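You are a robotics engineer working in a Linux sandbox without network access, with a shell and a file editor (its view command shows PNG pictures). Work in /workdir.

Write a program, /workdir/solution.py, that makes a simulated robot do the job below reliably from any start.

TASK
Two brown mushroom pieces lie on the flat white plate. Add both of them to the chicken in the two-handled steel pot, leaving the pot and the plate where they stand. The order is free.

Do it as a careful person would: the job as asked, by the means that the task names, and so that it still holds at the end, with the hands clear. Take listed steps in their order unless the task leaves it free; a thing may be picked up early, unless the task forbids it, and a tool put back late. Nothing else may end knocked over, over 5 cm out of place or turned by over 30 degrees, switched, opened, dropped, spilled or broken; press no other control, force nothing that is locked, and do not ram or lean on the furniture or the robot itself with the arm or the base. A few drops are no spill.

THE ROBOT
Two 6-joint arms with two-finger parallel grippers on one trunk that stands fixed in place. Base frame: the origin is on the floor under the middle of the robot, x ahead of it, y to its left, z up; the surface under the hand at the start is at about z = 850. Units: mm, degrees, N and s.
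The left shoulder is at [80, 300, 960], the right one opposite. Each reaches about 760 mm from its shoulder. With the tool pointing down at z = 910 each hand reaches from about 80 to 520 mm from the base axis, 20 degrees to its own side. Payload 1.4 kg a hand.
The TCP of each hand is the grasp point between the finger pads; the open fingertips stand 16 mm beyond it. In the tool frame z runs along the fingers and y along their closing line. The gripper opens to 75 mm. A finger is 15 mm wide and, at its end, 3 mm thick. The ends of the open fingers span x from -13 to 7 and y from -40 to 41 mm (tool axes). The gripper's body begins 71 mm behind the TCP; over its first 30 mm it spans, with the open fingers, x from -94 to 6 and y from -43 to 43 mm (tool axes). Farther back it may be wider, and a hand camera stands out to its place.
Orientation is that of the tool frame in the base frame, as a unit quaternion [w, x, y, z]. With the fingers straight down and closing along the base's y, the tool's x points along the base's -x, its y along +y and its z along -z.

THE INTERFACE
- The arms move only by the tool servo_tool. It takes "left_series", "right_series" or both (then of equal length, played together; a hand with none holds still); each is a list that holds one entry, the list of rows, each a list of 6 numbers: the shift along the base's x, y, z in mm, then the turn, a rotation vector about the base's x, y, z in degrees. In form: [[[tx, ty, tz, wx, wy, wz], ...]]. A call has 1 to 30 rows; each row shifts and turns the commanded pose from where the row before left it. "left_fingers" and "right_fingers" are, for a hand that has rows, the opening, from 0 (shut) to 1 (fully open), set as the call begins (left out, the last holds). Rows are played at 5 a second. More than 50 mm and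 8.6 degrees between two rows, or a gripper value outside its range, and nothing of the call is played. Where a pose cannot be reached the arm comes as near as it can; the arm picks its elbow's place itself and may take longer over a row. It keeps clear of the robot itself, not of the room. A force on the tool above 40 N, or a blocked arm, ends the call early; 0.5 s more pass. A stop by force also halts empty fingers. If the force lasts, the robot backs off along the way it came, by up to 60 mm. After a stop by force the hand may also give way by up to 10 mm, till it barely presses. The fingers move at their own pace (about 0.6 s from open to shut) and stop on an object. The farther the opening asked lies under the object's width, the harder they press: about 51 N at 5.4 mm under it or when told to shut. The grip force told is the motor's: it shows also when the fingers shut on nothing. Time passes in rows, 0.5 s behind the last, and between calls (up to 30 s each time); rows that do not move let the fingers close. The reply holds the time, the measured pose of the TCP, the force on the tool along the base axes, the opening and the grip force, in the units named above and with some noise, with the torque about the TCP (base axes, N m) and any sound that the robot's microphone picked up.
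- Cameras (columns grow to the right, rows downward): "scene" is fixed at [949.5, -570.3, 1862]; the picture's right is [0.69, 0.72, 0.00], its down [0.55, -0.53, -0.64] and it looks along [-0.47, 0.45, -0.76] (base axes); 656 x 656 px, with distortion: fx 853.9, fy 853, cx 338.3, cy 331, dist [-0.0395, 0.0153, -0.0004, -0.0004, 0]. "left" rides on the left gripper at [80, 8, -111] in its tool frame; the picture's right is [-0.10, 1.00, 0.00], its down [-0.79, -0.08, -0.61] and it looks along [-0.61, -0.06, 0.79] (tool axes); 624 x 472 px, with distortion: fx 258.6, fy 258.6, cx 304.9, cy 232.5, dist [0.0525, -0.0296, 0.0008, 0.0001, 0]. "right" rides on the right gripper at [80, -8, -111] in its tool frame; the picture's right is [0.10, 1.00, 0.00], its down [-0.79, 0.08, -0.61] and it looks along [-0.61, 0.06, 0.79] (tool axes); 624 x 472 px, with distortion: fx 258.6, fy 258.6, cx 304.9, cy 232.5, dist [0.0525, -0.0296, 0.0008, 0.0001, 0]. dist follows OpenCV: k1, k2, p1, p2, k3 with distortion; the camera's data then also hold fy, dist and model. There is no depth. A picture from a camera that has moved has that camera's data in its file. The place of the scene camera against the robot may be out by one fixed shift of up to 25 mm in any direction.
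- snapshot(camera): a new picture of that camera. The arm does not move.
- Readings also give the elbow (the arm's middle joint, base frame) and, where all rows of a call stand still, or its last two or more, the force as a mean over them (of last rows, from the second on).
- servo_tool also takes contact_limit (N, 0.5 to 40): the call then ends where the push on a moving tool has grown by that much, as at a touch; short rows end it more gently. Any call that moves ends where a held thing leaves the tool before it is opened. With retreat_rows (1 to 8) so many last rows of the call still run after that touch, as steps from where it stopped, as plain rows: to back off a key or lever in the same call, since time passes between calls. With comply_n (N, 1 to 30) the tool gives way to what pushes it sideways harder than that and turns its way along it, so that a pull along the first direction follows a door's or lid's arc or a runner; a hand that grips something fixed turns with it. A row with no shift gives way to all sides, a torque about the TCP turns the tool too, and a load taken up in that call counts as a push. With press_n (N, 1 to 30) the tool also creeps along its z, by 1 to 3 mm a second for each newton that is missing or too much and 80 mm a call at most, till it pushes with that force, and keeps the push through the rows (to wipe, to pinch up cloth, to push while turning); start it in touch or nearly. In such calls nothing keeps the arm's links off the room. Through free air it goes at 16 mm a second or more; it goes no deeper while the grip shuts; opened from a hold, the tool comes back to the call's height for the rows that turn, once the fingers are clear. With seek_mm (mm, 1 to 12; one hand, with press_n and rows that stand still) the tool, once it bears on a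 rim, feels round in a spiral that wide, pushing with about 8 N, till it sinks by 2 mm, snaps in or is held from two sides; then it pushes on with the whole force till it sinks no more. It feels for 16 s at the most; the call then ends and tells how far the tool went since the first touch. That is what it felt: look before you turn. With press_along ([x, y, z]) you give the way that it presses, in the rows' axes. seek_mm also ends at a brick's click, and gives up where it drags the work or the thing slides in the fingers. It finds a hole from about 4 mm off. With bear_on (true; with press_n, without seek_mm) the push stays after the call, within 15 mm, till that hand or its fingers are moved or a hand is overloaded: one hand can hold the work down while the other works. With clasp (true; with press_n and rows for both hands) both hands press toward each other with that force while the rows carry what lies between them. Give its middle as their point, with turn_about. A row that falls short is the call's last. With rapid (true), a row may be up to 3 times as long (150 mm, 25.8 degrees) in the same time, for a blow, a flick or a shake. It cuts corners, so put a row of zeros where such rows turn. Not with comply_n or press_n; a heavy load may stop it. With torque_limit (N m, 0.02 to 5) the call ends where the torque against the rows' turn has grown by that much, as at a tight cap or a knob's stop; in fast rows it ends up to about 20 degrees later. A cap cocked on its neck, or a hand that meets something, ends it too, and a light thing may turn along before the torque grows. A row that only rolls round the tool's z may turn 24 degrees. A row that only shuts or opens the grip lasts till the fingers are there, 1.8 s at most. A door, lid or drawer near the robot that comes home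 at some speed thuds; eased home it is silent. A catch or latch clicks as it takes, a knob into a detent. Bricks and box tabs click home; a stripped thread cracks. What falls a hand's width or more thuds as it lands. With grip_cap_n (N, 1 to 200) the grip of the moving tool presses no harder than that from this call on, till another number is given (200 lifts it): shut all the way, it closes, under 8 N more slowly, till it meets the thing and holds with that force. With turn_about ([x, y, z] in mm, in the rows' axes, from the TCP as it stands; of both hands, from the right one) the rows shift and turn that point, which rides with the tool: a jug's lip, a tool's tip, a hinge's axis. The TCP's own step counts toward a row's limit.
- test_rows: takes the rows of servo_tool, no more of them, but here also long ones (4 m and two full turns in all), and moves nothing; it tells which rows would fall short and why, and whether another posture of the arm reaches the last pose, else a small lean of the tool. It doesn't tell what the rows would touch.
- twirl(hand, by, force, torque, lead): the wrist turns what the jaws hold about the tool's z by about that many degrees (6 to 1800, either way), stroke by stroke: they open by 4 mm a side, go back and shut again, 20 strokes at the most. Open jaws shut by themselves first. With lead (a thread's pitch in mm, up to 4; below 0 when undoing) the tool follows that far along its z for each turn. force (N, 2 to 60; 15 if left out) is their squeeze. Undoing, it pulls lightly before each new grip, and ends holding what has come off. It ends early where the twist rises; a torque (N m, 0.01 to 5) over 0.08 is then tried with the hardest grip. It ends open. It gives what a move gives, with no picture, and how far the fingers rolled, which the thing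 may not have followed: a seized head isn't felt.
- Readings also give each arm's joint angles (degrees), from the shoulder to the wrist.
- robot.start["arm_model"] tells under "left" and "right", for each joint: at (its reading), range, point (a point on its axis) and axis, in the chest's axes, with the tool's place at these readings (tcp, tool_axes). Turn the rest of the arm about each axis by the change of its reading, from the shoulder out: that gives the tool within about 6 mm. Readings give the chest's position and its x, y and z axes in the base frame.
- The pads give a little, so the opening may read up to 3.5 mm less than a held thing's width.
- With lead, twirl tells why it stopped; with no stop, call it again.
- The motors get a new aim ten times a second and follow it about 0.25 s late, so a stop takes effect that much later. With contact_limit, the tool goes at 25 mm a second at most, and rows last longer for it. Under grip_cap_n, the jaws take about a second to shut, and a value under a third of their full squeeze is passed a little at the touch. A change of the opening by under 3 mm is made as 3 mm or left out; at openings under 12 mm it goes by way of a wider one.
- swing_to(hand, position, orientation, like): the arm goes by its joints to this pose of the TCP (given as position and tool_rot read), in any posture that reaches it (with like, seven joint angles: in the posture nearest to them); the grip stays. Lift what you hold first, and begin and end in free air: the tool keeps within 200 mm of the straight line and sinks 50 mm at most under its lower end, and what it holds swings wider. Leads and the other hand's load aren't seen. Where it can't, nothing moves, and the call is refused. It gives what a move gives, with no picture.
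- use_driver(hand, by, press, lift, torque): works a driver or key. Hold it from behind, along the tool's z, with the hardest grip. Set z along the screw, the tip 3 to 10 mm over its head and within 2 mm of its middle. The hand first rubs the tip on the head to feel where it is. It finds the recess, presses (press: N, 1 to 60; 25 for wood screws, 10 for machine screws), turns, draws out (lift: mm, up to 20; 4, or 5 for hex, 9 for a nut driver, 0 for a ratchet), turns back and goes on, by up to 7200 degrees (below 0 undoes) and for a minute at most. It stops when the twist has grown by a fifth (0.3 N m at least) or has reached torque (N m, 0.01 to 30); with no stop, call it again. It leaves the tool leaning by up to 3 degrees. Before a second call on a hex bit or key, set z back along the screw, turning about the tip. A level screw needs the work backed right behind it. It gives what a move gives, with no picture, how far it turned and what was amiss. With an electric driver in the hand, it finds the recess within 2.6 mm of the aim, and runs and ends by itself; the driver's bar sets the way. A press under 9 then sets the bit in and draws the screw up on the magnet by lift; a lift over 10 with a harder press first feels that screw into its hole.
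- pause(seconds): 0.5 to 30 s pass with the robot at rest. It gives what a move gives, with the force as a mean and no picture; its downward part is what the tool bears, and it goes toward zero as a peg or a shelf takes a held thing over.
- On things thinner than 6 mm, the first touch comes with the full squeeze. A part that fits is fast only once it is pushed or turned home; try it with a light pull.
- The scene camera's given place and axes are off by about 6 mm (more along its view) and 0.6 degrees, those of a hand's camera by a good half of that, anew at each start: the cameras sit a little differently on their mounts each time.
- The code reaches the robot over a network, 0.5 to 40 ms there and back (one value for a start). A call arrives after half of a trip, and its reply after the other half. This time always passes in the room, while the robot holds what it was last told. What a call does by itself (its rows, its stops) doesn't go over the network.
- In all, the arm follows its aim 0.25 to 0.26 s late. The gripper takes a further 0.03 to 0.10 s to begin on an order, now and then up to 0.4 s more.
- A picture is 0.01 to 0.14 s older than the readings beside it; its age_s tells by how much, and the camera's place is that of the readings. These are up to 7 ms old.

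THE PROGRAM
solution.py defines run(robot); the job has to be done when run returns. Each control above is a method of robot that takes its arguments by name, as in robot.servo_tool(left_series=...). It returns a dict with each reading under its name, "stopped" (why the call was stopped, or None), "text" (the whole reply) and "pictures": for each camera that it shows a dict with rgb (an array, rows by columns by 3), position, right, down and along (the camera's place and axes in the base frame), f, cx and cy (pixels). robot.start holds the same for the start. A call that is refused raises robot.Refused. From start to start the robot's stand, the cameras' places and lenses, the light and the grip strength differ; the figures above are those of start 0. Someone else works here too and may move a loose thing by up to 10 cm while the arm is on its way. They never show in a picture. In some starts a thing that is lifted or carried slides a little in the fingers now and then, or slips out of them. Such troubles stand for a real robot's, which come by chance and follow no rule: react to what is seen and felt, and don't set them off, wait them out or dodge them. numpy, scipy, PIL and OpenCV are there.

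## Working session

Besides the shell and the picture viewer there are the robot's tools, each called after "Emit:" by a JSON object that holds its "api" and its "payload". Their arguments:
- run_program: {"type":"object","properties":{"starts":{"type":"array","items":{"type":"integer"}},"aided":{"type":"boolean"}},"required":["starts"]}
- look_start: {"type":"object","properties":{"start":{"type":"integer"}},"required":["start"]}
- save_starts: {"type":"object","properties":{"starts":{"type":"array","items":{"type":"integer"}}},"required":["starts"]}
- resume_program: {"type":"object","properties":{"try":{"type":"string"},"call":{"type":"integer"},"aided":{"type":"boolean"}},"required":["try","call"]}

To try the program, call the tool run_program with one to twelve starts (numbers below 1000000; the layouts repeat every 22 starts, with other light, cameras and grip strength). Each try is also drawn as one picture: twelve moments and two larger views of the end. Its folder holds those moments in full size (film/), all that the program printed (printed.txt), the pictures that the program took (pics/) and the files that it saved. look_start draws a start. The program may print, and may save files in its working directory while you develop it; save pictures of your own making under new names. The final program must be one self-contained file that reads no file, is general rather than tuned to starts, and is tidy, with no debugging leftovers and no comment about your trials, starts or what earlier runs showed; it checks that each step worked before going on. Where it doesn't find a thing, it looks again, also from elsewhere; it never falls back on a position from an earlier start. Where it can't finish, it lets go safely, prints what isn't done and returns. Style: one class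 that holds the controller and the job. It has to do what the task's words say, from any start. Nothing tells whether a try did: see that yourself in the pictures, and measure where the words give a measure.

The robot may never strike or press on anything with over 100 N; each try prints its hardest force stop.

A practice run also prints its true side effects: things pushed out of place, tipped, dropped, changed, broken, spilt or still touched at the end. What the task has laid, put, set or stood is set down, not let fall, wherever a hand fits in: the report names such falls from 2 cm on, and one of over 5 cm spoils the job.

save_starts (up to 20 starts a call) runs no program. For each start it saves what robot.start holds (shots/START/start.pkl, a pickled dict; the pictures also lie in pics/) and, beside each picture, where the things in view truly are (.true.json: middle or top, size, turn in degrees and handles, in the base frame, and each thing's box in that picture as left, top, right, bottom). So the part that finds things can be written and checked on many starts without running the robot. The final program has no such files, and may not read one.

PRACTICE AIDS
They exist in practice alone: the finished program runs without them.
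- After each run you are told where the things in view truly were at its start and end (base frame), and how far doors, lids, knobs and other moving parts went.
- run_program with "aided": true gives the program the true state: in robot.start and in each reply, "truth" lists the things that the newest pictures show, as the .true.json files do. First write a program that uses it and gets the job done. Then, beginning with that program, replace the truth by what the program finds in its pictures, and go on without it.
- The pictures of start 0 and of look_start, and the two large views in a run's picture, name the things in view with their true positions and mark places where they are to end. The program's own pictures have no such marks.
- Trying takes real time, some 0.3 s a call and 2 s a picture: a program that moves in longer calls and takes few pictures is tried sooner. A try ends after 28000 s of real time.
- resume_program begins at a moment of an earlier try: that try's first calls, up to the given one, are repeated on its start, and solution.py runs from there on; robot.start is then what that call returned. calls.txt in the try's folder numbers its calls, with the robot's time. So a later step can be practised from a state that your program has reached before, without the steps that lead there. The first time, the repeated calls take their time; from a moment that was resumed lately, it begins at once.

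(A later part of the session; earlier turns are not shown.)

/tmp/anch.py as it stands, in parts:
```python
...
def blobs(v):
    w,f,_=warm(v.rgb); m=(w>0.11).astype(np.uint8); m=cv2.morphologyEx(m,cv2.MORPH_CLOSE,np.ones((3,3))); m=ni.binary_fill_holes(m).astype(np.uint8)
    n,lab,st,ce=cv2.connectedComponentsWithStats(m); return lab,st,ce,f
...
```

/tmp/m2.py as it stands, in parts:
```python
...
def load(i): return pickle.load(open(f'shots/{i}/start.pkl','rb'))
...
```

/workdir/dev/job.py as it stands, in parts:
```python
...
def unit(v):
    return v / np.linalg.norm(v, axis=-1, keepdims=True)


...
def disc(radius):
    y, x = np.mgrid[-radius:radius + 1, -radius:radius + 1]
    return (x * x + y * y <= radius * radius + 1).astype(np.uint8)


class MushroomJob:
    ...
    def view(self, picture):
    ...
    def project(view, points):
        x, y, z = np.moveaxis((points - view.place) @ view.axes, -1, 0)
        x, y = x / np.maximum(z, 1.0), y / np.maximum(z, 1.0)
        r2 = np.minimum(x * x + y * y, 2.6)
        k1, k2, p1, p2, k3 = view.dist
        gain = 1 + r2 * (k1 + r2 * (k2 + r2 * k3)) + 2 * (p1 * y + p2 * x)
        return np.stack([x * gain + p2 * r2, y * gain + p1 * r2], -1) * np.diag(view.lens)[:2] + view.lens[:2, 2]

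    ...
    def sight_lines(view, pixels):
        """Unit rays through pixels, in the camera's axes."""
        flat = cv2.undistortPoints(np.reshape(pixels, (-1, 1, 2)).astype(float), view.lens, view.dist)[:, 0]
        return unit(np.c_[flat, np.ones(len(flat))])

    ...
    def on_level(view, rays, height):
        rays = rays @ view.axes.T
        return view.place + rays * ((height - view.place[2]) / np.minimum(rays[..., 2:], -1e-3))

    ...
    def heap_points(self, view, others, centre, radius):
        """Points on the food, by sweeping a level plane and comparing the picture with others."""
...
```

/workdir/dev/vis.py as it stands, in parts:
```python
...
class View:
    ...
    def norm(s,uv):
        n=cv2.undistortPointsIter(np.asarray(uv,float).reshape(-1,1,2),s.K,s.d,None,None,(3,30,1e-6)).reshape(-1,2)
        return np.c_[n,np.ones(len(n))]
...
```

```bash
cd /workdir && cat /tmp/t1.py; echo ------; cat solution.py; ls runs; ls dev; cat dev/mont.py
```

```text
import sys,time,pickle; sys.path.insert(0,'/workdir/dev')
from job import *
np.set_printoptions(precision=1,suppress=True,linewidth=200)
anch=pickle.load(open('/tmp/anch.pkl','rb'))
ims=[]
for n in (0,1,7,11,14,20):
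    s,log=pickle.load(open(f'runs/004_start{n}/log.pkl','rb'))
    L=[l for l in log if 'right' in l[3]['pictures']]
    rb=SimpleNamespace(start=s); J=MushroomJob(rb); t=time.time()
    for l in L:
        J.state=l[1]; rb.snapshot=lambda camera:l[3]; J.look()
    t=time.time()-t
    ms=sorted([np.array(t['centre']) for t in s['truth'] if t['name'].startswith('mush')],key=lambda c:c[1]); pot=ms[0]+[142,-220,90]
    V=J.views; S=[(v,J.rim_rays(v)) for v in V[:8]]; c,r,m=J.fit_rim([x for x in S if x[1] is not None])
    print(n,round(t,1),'mount',J.mount-J.nominal_mount,'pot',c-pot,round(r,1),round(m,2),[x[1] is not None for x in S].count(True))
    for k in (0,3,6,9,12,16,19): print('    ',L[k][0].ljust(12),V[k].error[:3],np.degrees(V[k].error[3:]),'vs BA',np.degrees(rotvec(V[k].axes@anch[n][4][k].T)))
    pickle.dump((J.views,J.pairs,c,r),open(f'/tmp/v{n}.pkl','wb'))
------
import numpy as np, pickle
from scipy.spatial.transform import Rotation as Ro
DOWN=np.diag([-1.,1,-1])
def E(ax,a): return Ro.from_euler(ax,a,degrees=True).as_matrix()
def orient(yaw,tilt,roll=0): return E('z',yaw)@E('y',-tilt)@E('z',roll)@DOWN
def rot(q): return Ro.from_quat([q[1],q[2],q[3],q[0]]).as_matrix()
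def run(robot):
    s=robot.start; log=[]; last=[s]
    def go(p,R,**kw):
        r=last[0]
        p=np.array(p,float); d=p-r['right_position']; w=Ro.from_matrix(R@rot(r['right_tool_rot']).T).as_rotvec(degrees=True)
        n=int(max(2,np.ceil(np.linalg.norm(d)/25),np.ceil(np.linalg.norm(w)/6)))
        rows=[list(np.r_[d,w]/n)]*n+[[0]*6]*2
        r=robot.servo_tool(right_series=[rows],**kw); last[0]=r
        e=Ro.from_matrix(rot(r['right_tool_rot'])@R.T).as_rotvec(degrees=True)
        print(r['time'],'to',p.round(),'err',np.round(r['right_position']-p,1),np.round(e,1),'F',r['right_force'],r['stopped'],r['right_joint angles'])
        return r
    def snap(tag,cam='right'):
        r=robot.snapshot(camera=cam); log.append((tag,last[0],None,r)); return r
    T=s['truth']
    ms=sorted([np.array(t['centre']) for t in T if t['name'].startswith('mush')],key=lambda c:c[1])
    pot=ms[0]+[142,-220,0]; pot[2]=0
    r=robot.servo_tool(left_series=[[[-10,10,20,0,0,0]]*6+[[-5,15,0,0,0,0]]*4]); last[0]=r
    go([390,-300,1020],orient(0,8),right_fingers=0.2)
    az=np.degrees(np.arctan2(pot[1]+300,pot[0]-60)); u=np.array([np.cos(np.radians(az)),np.sin(np.radians(az)),0]); v=np.array([-u[1],u[0],0])
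    for back,side,z,tilt,roll in((170,0,1060,24,0),(110,0,1060,27,25),(80,-15,1060,29,50),(70,-15,1060,29,75),(110,-15,1060,29,50),(100,10,1060,29,0),(80,15,1060,29,-40),(110,30,1060,29,-10)):
        go(pot-u*back+v*side+[0,0,z],orient(az,tilt,roll)); snap(f'p{back}_{side}_{roll}')
    snap('sc','scene')
    go([440,-40,1020],orient(50,25),right_fingers=0.65); snap('mid')
    for m,yaw,tilt in((ms[0],75,30),(ms[1],72,39)):
        R=orient(yaw,tilt); w=np.array([np.cos(np.radians(yaw)),np.sin(np.radians(yaw)),0])
        for back,h in((60,110),(30,70),(10,40),(5,28)):
            go(m-w*back+[0,0,h],R); snap(f'm{back}_{h}')
        go(m-w*60+[0,0,110],R)
    go(pot-u*110+v*40+[0,0,1020],orient(az+15,33)); snap('c0')
    go(pot-u*40+[0,0,1005],orient(az,36)); snap('c1')
    go(pot-u*30+[0,0,975],orient(az,36)); snap('c2')
    go(pot-u*60+[0,0,1020],orient(az,36))
    pickle.dump((s,log),open('log.pkl','wb'))
003_start2
004_start0
004_start1
004_start11
004_start14
004_start20
004_start7
ba.py
job.py
kin.py
kin2.py
mont.py
seg.py
vis.py
import sys,cv2,numpy as np,glob,os
out=sys.argv[1]; cols=int(sys.argv[2]); fs=sys.argv[3:]
ims=[]
for f in fs:
    im=cv2.imread(f)
    if 'right' in f or 'left' in f: im=im[::-1,::-1].copy()
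    im=cv2.resize(im,(624,472)) if im.shape[0]!=472 else im
    cv2.putText(im,os.path.basename(f)[:-4],(5,20),0,0.6,(0,255,255),2); ims.append(im)
while len(ims)%cols: ims.append(np.zeros_like(ims[0]))
cv2.imwrite(out,np.vstack([np.hstack(ims[i:i+cols]) for i in range(0,len(ims),cols)]))
```

```bash
cd /workdir && ls runs/004_start0/pics | head -50; python3 dev/mont.py /tmp/m.png 3 $(ls runs/004_start0/pics/*right.png | sed -n '2p;4p;7p;10p;11p;13p;16p;19p;21p')
```

```text
000_left.json
000_left.png
000_right.json
000_right.png
000_scene.json
000_scene.png
005_right.json
005_right.png
007_right.json
007_right.png
009_right.json
009_right.png
012_right.json
012_right.png
014_right.json
014_right.png
016_right.json
016_right.png
019_right.json
019_right.png
021_right.json
021_right.png
022_scene.json
022_scene.png
024_right.json
024_right.png
026_right.json
026_right.png
029_right.json
029_right.png
031_right.json
031_right.png
033_right.json
033_right.png
037_right.json
037_right.png
039_right.json
039_right.png
041_right.json
041_right.png
043_right.json
043_right.png
047_right.json
047_right.png
049_right.json
049_right.png
052_right.json
052_right.png
```

View /tmp/m.png

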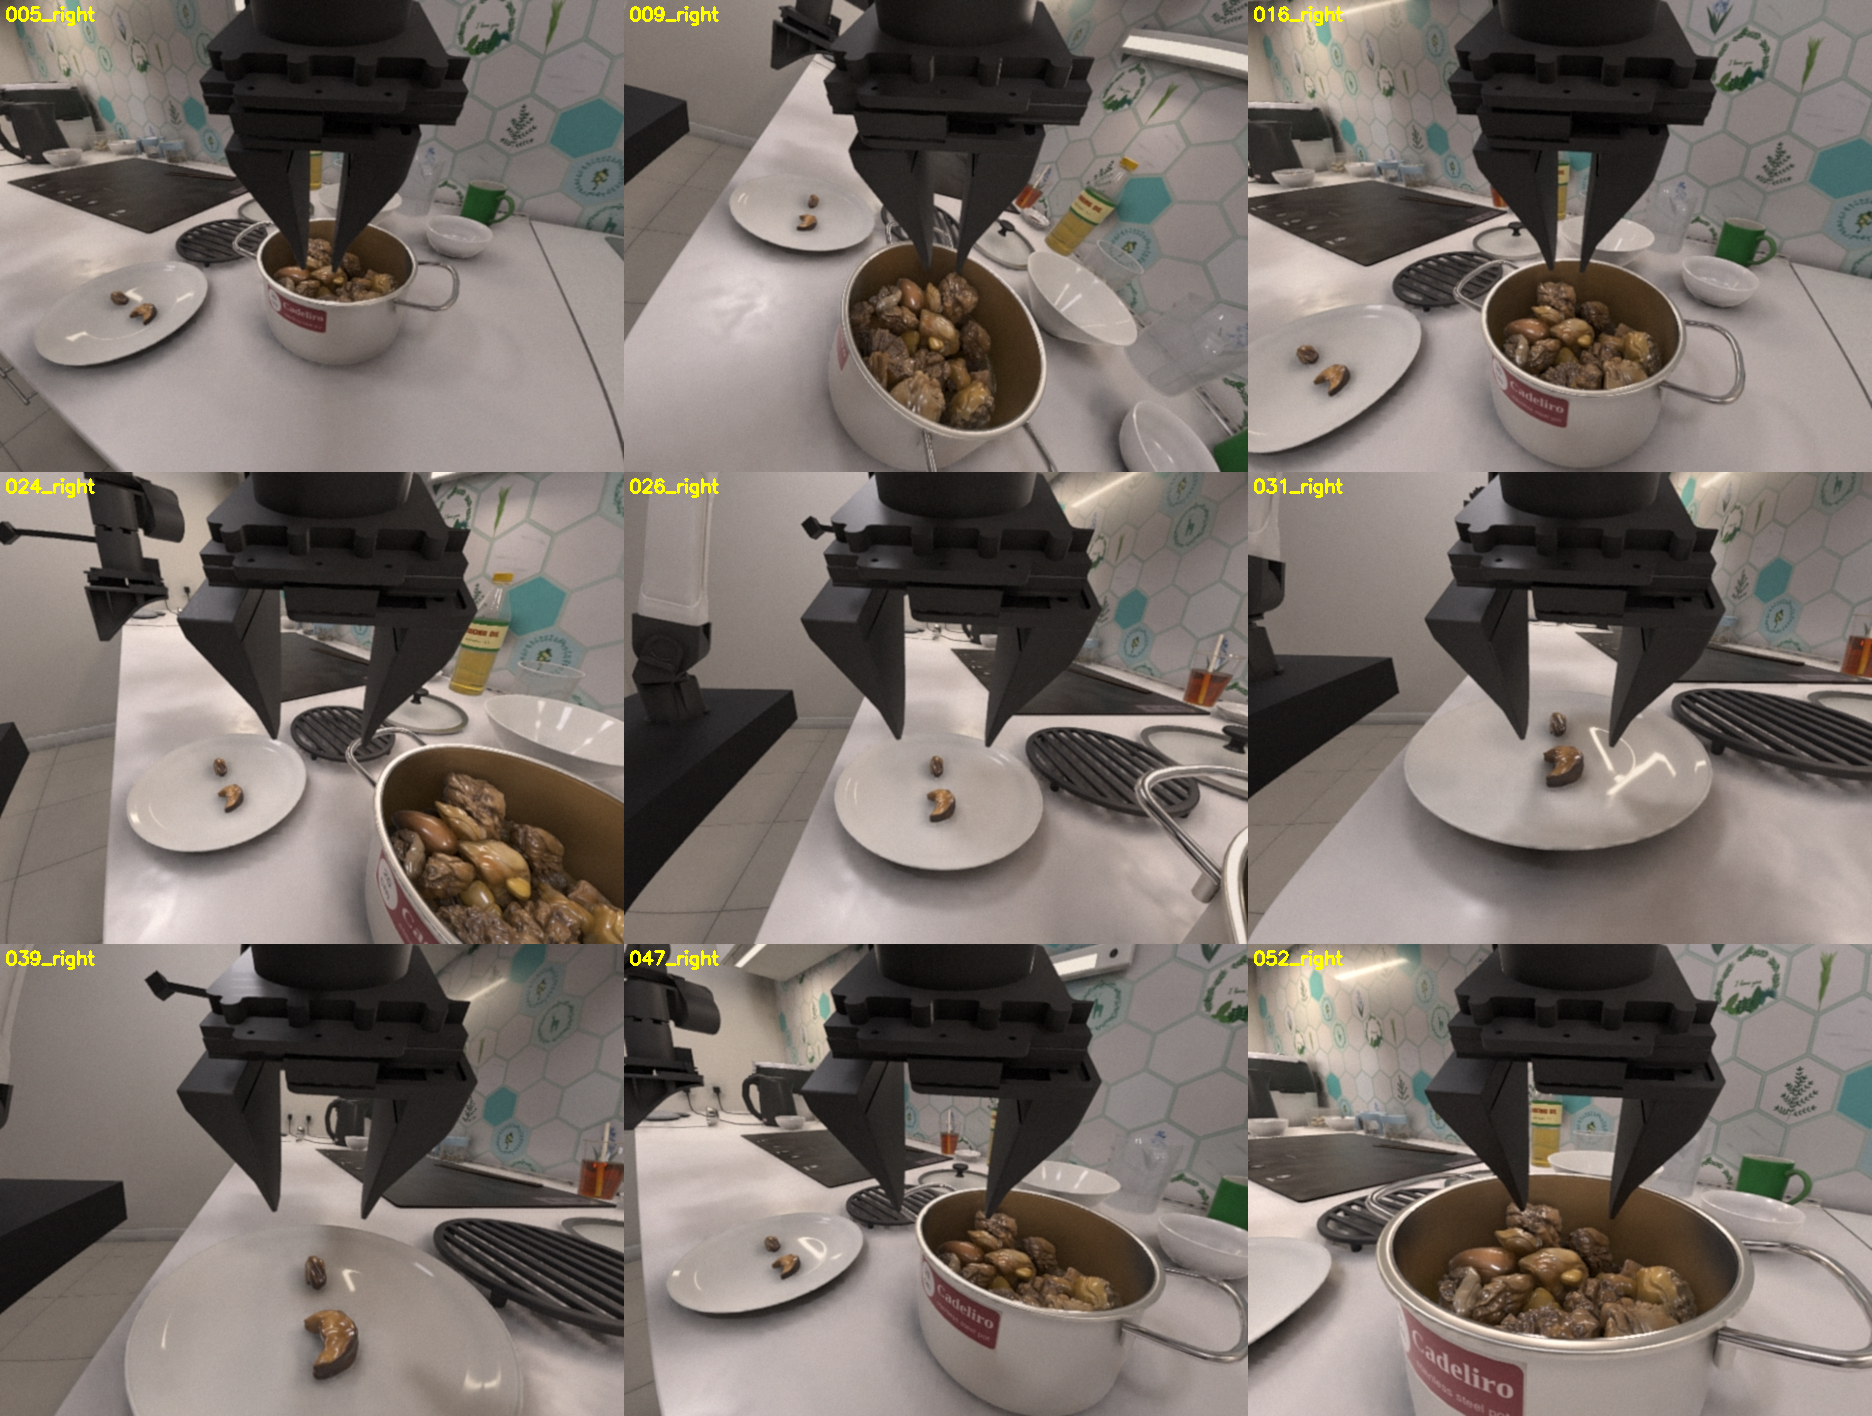

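```bash
cd /workdir && cat > /tmp/t2.py <<'EOF'
import sys,time,pickle; sys.path.insert(0,'/workdir/dev')
from job import *
import matplotlib; matplotlib.use('Agg'); import matplotlib.pyplot as plt
np.set_printoptions(precision=1,suppress=True,linewidth=200)
fig,ax=plt.subplots(2,3,figsize=(18,12))
for a,n in zip(ax.ravel(),(0,1,7,11,14,20)):
    V,P,c,r=pickle.load(open(f'/tmp/v{n}.pkl','rb'))
    J=MushroomJob.__new__(MushroomJob); t=time.time()
    pts=[]
    for i,o in ((2,(1,3,4)),(3,(2,4,5)),(5,(1,4,7)),(6,(5,7))):
        pts.append(J.heap_points(V[i],[V[k] for k in o],c,r))
    print(n,time.time()-t,[len(p) for p in pts])
    p=np.vstack(pts); p=p[np.argsort(p[:,2])]
    s=a.scatter(p[:,0]-c[0],p[:,1]-c[1],c=p[:,2],s=4,vmin=860,vmax=955,cmap='turbo'); a.set_aspect(1); a.set_xlim(-100,100); a.set_ylim(-100,100)
plt.colorbar(s); plt.tight_layout(); plt.savefig('/tmp/h.png',dpi=80)
EOF
python3 /tmp/t2.py
```

```text
Traceback (most recent call last):
  File "/tmp/t2.py", line 3, in <module>
    import matplotlib; matplotlib.use('Agg'); import matplotlib.pyplot as plt
    ^^^^^^^^^^^^^^^^^
ModuleNotFoundError: No module named 'matplotlib'
```

```bash
cd /workdir && cat > /tmp/t2.py <<'EOF'
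import sys,time,pickle; sys.path.insert(0,'/workdir/dev')
from job import *
np.set_printoptions(precision=1,suppress=True,linewidth=200)
def hm(p,c):
    H=np.zeros((100,100)); ij=((p[:,:2]-c[:2])/2+50).astype(int).clip(0,99)
    np.maximum.at(H,(ij[:,0],ij[:,1]),p[:,2]); return H
def col(H):
    im=cv2.applyColorMap(np.clip((H-860)/95*255,0,255).astype(np.uint8),cv2.COLORMAP_TURBO); im[H<1]=0
    return cv2.resize(im[::-1,::-1],None,fx=5,fy=5,interpolation=cv2.INTER_NEAREST)
ims=[]
for n in (0,1,7,11,14,20):
    V,P,c,r=pickle.load(open(f'/tmp/v{n}.pkl','rb'))
    J=MushroomJob.__new__(MushroomJob); t=time.time()
    pts=[]
    for i,o in ((2,(1,3,4)),(3,(2,4,5)),(5,(1,4,7)),(6,(5,7))):
        pts.append(J.heap_points(V[i],[V[k] for k in o],c,r))
    print(n,time.time()-t,[len(p) for p in pts])
    ims.append(col(hm(np.vstack(pts),c)))
cv2.imwrite('/tmp/h.png',np.vstack([np.hstack(ims[:3]),np.hstack(ims[3:])]))
EOF
python3 /tmp/t2.py
```

```text
0 1.3951122760772705 [16142, 15557, 12231, 13783]
1 1.3014461994171143 [15778, 15525, 12724, 15039]
7 1.2438387870788574 [14779, 14144, 11265, 12994]
11 1.3096494674682617 [16792, 16381, 12673, 14296]
14 1.431591510772705 [17343, 16903, 13668, 15497]
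20 1.2515881061553955 [14783, 14250, 11952, 13973]
```

View /tmp/h.png

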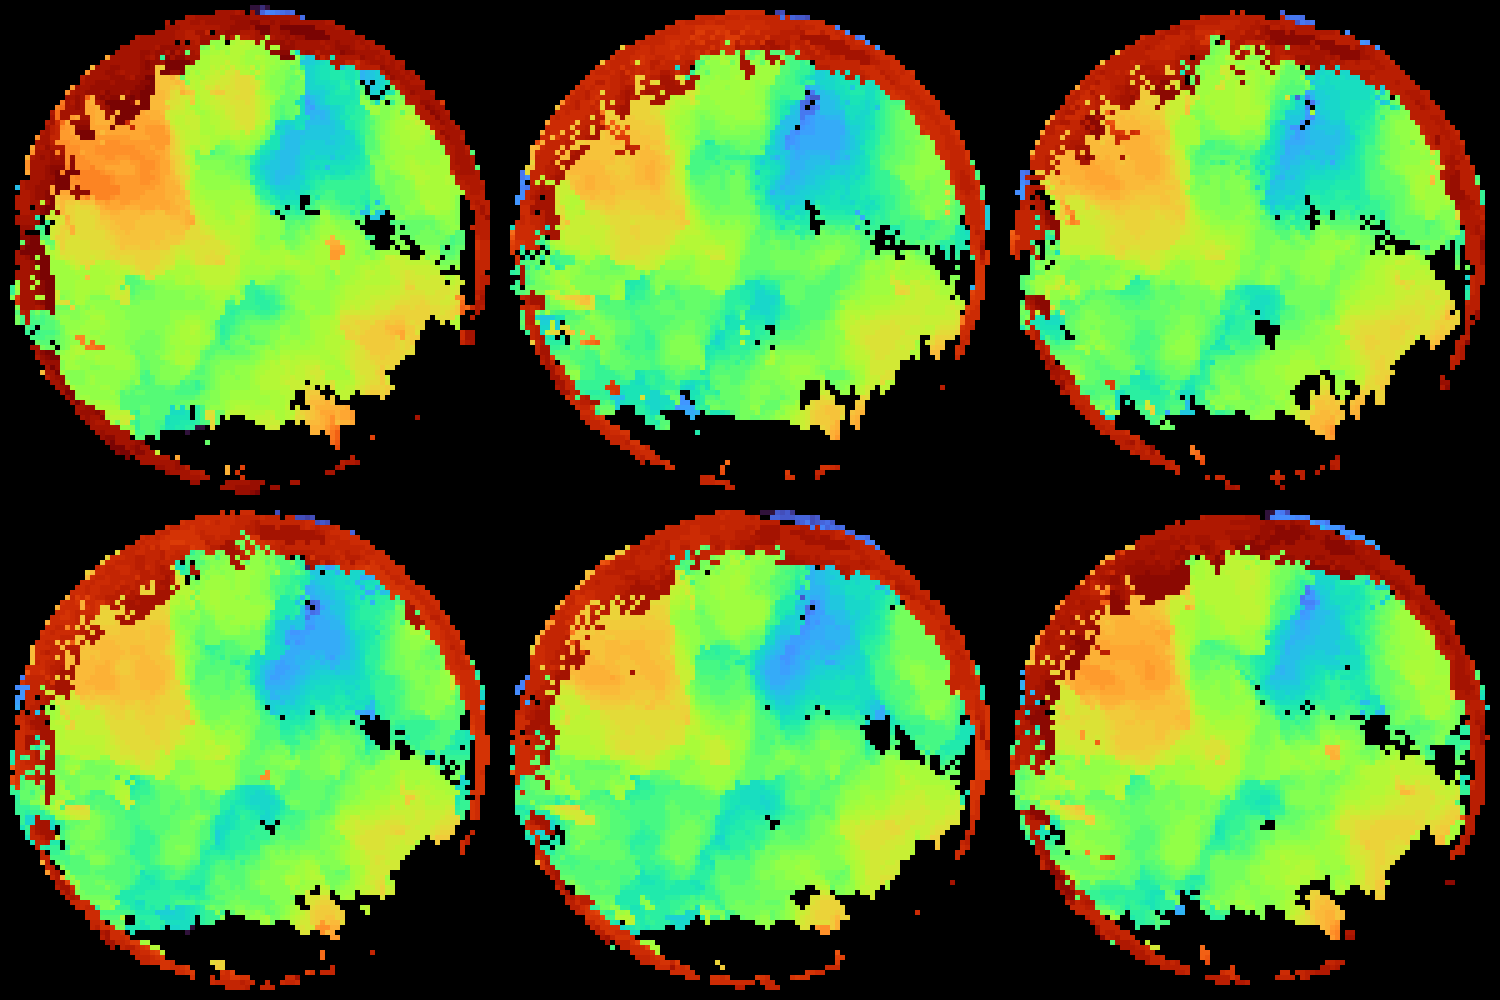

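```bash
cd /workdir && cat > /tmp/t3.py <<'EOF'
import sys,time,pickle; sys.path.insert(0,'/workdir/dev')
from job import *
np.set_printoptions(precision=1,suppress=True,linewidth=200)
class J2(MushroomJob):
    LYING=863.0
    def sightings(self, view):
        found = []
        for label, box in enumerate(ndimage.find_objects(view.blobs), 1):
            if not all(8 < side.start < side.stop < size - 8 for side, size in zip(box, view.blobs.shape)):
                continue
            box = tuple(slice(side.start - 8, side.stop + 8) for side in box)
            patch = (view.blobs[box] == label).astype(np.uint8)
            if not 20 < patch.sum() < 12000:
                continue
            pixels = np.argwhere(patch)[:, ::-1] + (box[1].start, box[0].start)
            rays = self.sight_lines(view, pixels)
            ray = unit(np.average(rays, 0, rays[:, 2] ** 3))
            point = self.on_level(view, ray, self.LYING)
            distance = np.linalg.norm(point - view.place)
            spread = np.cov(rays.T, aweights=rays[:, 2] ** 3) * distance ** 2
            width, length = 4 * np.sqrt(np.linalg.eigvalsh(spread)[1:])
            ring = cv2.dilate(patch, disc(7)) > cv2.dilate(patch, disc(3))
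            bright = np.mean(view.grey[box][ring] > 1.5*np.median(view.grey[box][patch>0]))
            way = np.linspace(self.on_level(view, ray, self.pot.centre[2]), point, 20)
            clear = np.linalg.norm((way - self.pot.centre)[:, :2], axis=1).min() - self.pot.radius
            if np.linalg.norm((point-self.pivots[0])[:2])<900 and clear>0:
                found.append((point,width,length,bright,np.median(view.grey[box][ring]),np.median(view.warmth[box][ring]),np.median(view.warmth[box][patch>0]),patch.sum(),clear))
        return found
for n in (0,1,7,11,14,20):
    s,log=pickle.load(open(f'runs/004_start{n}/log.pkl','rb'))
    ms=sorted([np.array(t['centre']) for t in s['truth'] if t['name'].startswith('mush')],key=lambda c:c[1])
    V,P,c,r=pickle.load(open(f'/tmp/v{n}.pkl','rb'))
    J=J2(SimpleNamespace(start=s)); J.pot=SimpleNamespace(centre=c,radius=r)
    good=[]; cnt=[]
    for k,v in enumerate(V):
        F=J.sightings(v); m=0
        for f in F:
            d=min(np.linalg.norm(f[0]-q) for q in ms)
            if d<25: good.append(f[1:]+(d,)); m+=1
            elif f[1]>5: print(n,k,'other',f[0],np.round(f[1:],2).tolist())
        cnt.append(m)
    print(n,cnt); print('   min',np.round(np.min(good,0),2).tolist()); print('   max',np.round(np.max(good,0),2).tolist())
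    if n in(0,14):
        L=[l for l in log if 'right' in l[3]['pictures']]; T=[]
        for k in (1,8,9,10,11,12,14,16):
            im=L[k][3]['pictures']['right']['rgb'][...,::-1]; x,y=J.project(V[k],(ms[0]+ms[1])/2).astype(int)
            x=np.clip(x,70,554); y=np.clip(y,80,390)
            a=cv2.resize(im[y-80:y+80,x-55:x+55],None,fx=2,fy=2); b=cv2.resize((V[k].blobs[y-80:y+80,x-55:x+55]>0).astype(np.uint8),None,fx=2,fy=2,interpolation=0)
            cv2.drawContours(a,cv2.findContours(b,cv2.RETR_LIST,cv2.CHAIN_APPROX_NONE)[0],-1,(0,255,0),1); T.append(a[::-1,::-1])
        cv2.imwrite(f'/tmp/s{n}.png',np.hstack(T))
cv2.imwrite('/tmp/s.png',np.vstack([cv2.imread('/tmp/s0.png'),cv2.imread('/tmp/s14.png')]))
EOF
python3 /tmp/t3.py | cut -c1-150 | awk 'NR<70'
```

```text
0 11 other [417.2 178.2 863. ] [5.02, 7.47, 0.64, 0.89, 0.01, 0.14, 30.0, 93.56]
0 12 other [417.7 181.3 863. ] [5.13, 6.24, 0.67, 0.92, 0.01, 0.13, 27.0, 80.74]
0 [2, 2, 2, 1, 2, 2, 0, 2, 2, 2, 2, 3, 3, 2, 3, 2, 3, 2, 0, 0]
   min [1.05, 2.95, 0.09, 0.38, -0.01, 0.11, 21.0, 69.37, 4.05]
   max [24.82, 29.37, 1.0, 1.02, 0.06, 0.25, 3536.0, 145.81, 18.92]
1 [2, 2, 2, 1, 2, 1, 0, 0, 2, 2, 4, 4, 4, 2, 2, 5, 5, 2, 0, 0]
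   min [1.44, 3.43, 0.06, 0.29, -0.01, 0.11, 25.0, 81.57, 0.81]
   max [24.21, 30.06, 0.96, 1.05, 0.1, 0.27, 3814.0, 169.63, 19.31]
7 [2, 2, 2, 1, 2, 1, 0, 1, 2, 2, 2, 3, 4, 3, 4, 3, 3, 2, 0, 0]
   min [1.22, 3.29, 0.35, 0.48, -0.01, 0.12, 21.0, 78.21, 0.8]
   max [24.61, 30.43, 0.99, 1.15, 0.06, 0.27, 3835.0, 167.61, 22.54]
11 [2, 2, 2, 1, 2, 2, 0, 2, 2, 2, 2, 4, 4, 3, 2, 5, 6, 2, 0, 0]
   min [1.16, 3.76, 0.08, 0.34, -0.01, 0.11, 21.0, 74.81, 0.98]
   max [25.06, 27.78, 1.0, 1.06, 0.08, 0.3, 4404.0, 156.33, 18.85]
14 [2, 2, 2, 1, 2, 2, 0, 1, 2, 2, 3, 4, 5, 2, 1, 1, 2, 2, 0, 0]
   min [2.08, 4.83, 0.24, 0.52, -0.01, 0.11, 28.0, 73.49, 1.67]
   max [24.1, 28.58, 1.0, 1.03, 0.05, 0.27, 5481.0, 155.0, 20.0]
20 [2, 2, 2, 1, 2, 2, 0, 2, 2, 2, 3, 3, 4, 2, 2, 3, 3, 2, 0, 0]
   min [2.46, 3.88, 0.06, 0.35, -0.01, 0.12, 21.0, 75.35, 2.61]
   max [24.63, 29.67, 0.97, 1.03, 0.06, 0.24, 3839.0, 156.41, 21.03]
```

View /tmp/s.png

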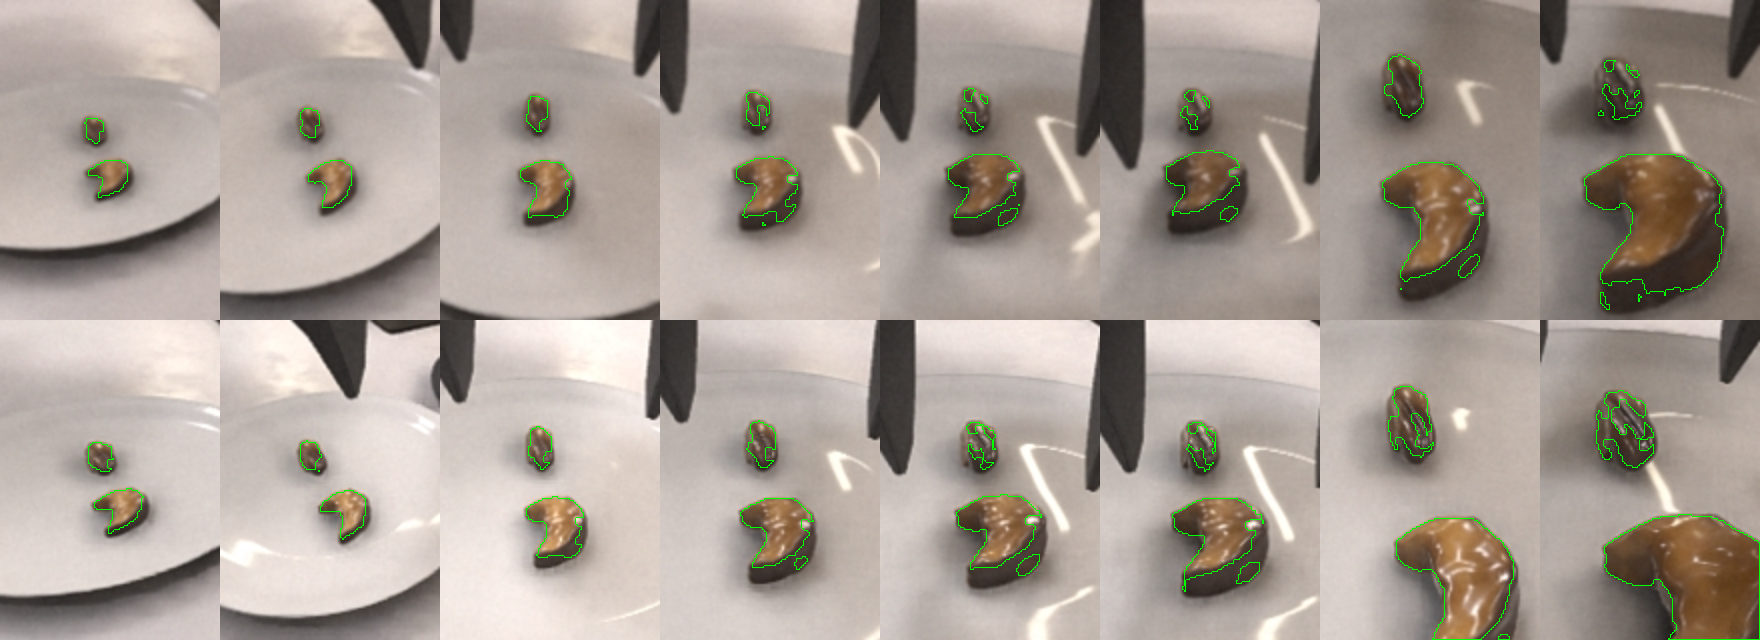

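```bash
cd /workdir && cat > /tmp/t3.py <<'EOF'
import sys,time,pickle; sys.path.insert(0,'/workdir/dev')
from job import *
np.set_printoptions(precision=1,suppress=True,linewidth=200)
class J2(MushroomJob):
    LYING=863.0
    def sightings(self, view):
        found = []
        ground = cv2.morphologyEx(cv2.medianBlur((np.clip(view.grey,0,1.25)*200).astype(np.uint8),15), cv2.MORPH_CLOSE, np.ones((91,91),np.uint8))/200
        ground = np.minimum(ground, 1.0)
        dark = (view.grey * (1 - 2*np.maximum(view.warmth,0)) < 0.47 * ground) & (view.hand == 0)
        dark = cv2.morphologyEx(dark.astype(np.uint8), cv2.MORPH_CLOSE, disc(1))
        labels = ndimage.label(dark)[0]; view.dbg=[]; view.dark=dark
        for label, box in enumerate(ndimage.find_objects(labels), 1):
            if not all(8 < side.start < side.stop < size - 8 for side, size in zip(box, view.blobs.shape)):
                continue
            box = tuple(slice(side.start - 8, side.stop + 8) for side in box)
            patch = (labels[box] == label).astype(np.uint8)
            if not 20 < patch.sum() < 12000:
                continue
            cv2.fillConvexPoly(patch, cv2.convexHull(cv2.findNonZero(patch)), 1)
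            pixels = np.argwhere(patch)[:, ::-1] + (box[1].start, box[0].start)
            rays = self.sight_lines(view, pixels)
            ray = unit(np.average(rays, 0, rays[:, 2] ** 3))
            point = self.on_level(view, ray, self.LYING)
            distance = np.linalg.norm(point - view.place)
            spread = np.cov(rays.T, aweights=rays[:, 2] ** 3) * distance ** 2
            width, length = 4 * np.sqrt(np.abs(np.linalg.eigvalsh(spread)[1:]))
            ring = cv2.dilate(patch, disc(7)) > cv2.dilate(patch, disc(3))
            bright = np.mean(dark[box][ring]==0)
            way = np.linspace(self.on_level(view, ray, self.pot.centre[2]), point, 20)
            clear = np.linalg.norm((way - self.pot.centre)[:, :2], axis=1).min() - self.pot.radius
            if np.linalg.norm((point-self.pivots[0])[:2])<900 and clear>0:
                found.append((point,width,length,bright,np.median(view.grey[box][ring]),np.median(view.warmth[box][ring]),np.percentile(view.warmth[box][patch>0],70),patch.sum(),clear))
                view.dbg.append(cv2.convexHull(pixels.astype(np.int32)))
        return found
for n in (0,1,7,11,14,20):
    s,log=pickle.load(open(f'runs/004_start{n}/log.pkl','rb'))
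    ms=sorted([np.array(t['centre']) for t in s['truth'] if t['name'].startswith('mush')],key=lambda c:c[1])
    V,P,c,r=pickle.load(open(f'/tmp/v{n}.pkl','rb'))
    J=J2(SimpleNamespace(start=s)); J.pot=SimpleNamespace(centre=c,radius=r)
    good=[]; cnt=[]
    for k,v in enumerate(V):
        F=J.sightings(v); m=0
        for f in F:
            d=min(np.linalg.norm(f[0]-q) for q in ms)
            if d<25: good.append(f[1:]+(d,)); m+=1
            elif f[1]>6 and f[6]>0.06: print(n,k,'other',f[0],np.round(f[1:],2).tolist())
        cnt.append(m)
    print(n,cnt); print('   min',np.round(np.min(good,0),2).tolist()); print('   max',np.round(np.max(good,0),2).tolist())
    if 1:
        L=[l for l in log if 'right' in l[3]['pictures']]; T=[]
        for k in (1,8,9,10,11,12,14,16):
            im=L[k][3]['pictures']['right']['rgb'][...,::-1].copy(); x,y=J.project(V[k],(ms[0]+ms[1])/2 if k<13 else ms[1]).astype(int)
            x=np.clip(x,70,554); y=np.clip(y,80,390); im=cv2.resize(im,None,fx=2,fy=2)
            cv2.drawContours(im,[2*h for h in V[k].dbg],-1,(0,255,0),1); T.append(im[2*y-120:2*y+120,2*x-110:2*x+110][::-1,::-1])
        cv2.imwrite(f'/tmp/s{n}.png',np.hstack(T))
cv2.imwrite('/tmp/s.png',np.vstack([cv2.imread(f'/tmp/s{n}.png') for n in (0,1,11,14)]))
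EOF
python3 /tmp/t3.py | cut -c1-150 | awk 'NR<70'
```

```text
0 [2, 2, 2, 0, 2, 2, 0, 2, 2, 2, 2, 1, 1, 2, 2, 2, 2, 2, 0, 0]
   min [3.91, 9.92, 1.0, 0.7, -0.01, 0.09, 33.0, 78.65, 3.68]
   max [27.99, 30.88, 1.0, 1.05, 0.03, 0.28, 4679.0, 144.66, 9.85]
1 [2, 2, 2, 1, 2, 0, 0, 0, 2, 2, 2, 1, 1, 2, 1, 2, 2, 2, 0, 0]
   min [6.16, 14.07, 1.0, 0.71, -0.01, 0.1, 35.0, 75.45, 4.0]
   max [26.58, 30.23, 1.0, 1.05, 0.03, 0.28, 6033.0, 168.15, 22.4]
7 [2, 2, 2, 1, 2, 1, 0, 1, 2, 2, 2, 1, 1, 2, 2, 2, 2, 2, 0, 0]
   min [8.67, 14.45, 1.0, 0.74, -0.01, 0.11, 64.0, 72.47, 3.51]
   max [27.47, 30.47, 1.0, 1.11, 0.02, 0.29, 5509.0, 166.0, 18.62]
11 [2, 2, 2, 0, 2, 2, 0, 2, 2, 2, 2, 1, 1, 2, 1, 2, 2, 2, 0, 0]
   min [12.42, 17.22, 1.0, 0.7, -0.01, 0.12, 76.0, 85.17, 5.02]
   max [27.49, 30.44, 1.0, 1.09, 0.02, 0.3, 7090.0, 153.83, 8.71]
14 15 other [721.8 275.3 863. ] [14.65, 212.75, 0.96, 0.89, 0.0, 0.07, 896.0, 133.14]
14 [2, 2, 2, 0, 2, 2, 0, 1, 2, 2, 2, 1, 1, 1, 1, 1, 2, 2, 0, 0]
   min [13.43, 15.71, 1.0, 0.72, -0.01, 0.12, 103.0, 82.97, 5.69]
   max [26.57, 28.92, 1.0, 1.07, 0.03, 0.3, 7636.0, 153.22, 12.05]
20 [2, 2, 2, 0, 2, 2, 0, 2, 2, 2, 2, 1, 1, 2, 2, 2, 2, 2, 0, 0]
   min [11.18, 14.76, 1.0, 0.7, -0.01, 0.1, 92.0, 83.41, 0.65]
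   max [27.81, 30.76, 1.0, 1.06, 0.03, 0.26, 5752.0, 154.34, 9.8]
```

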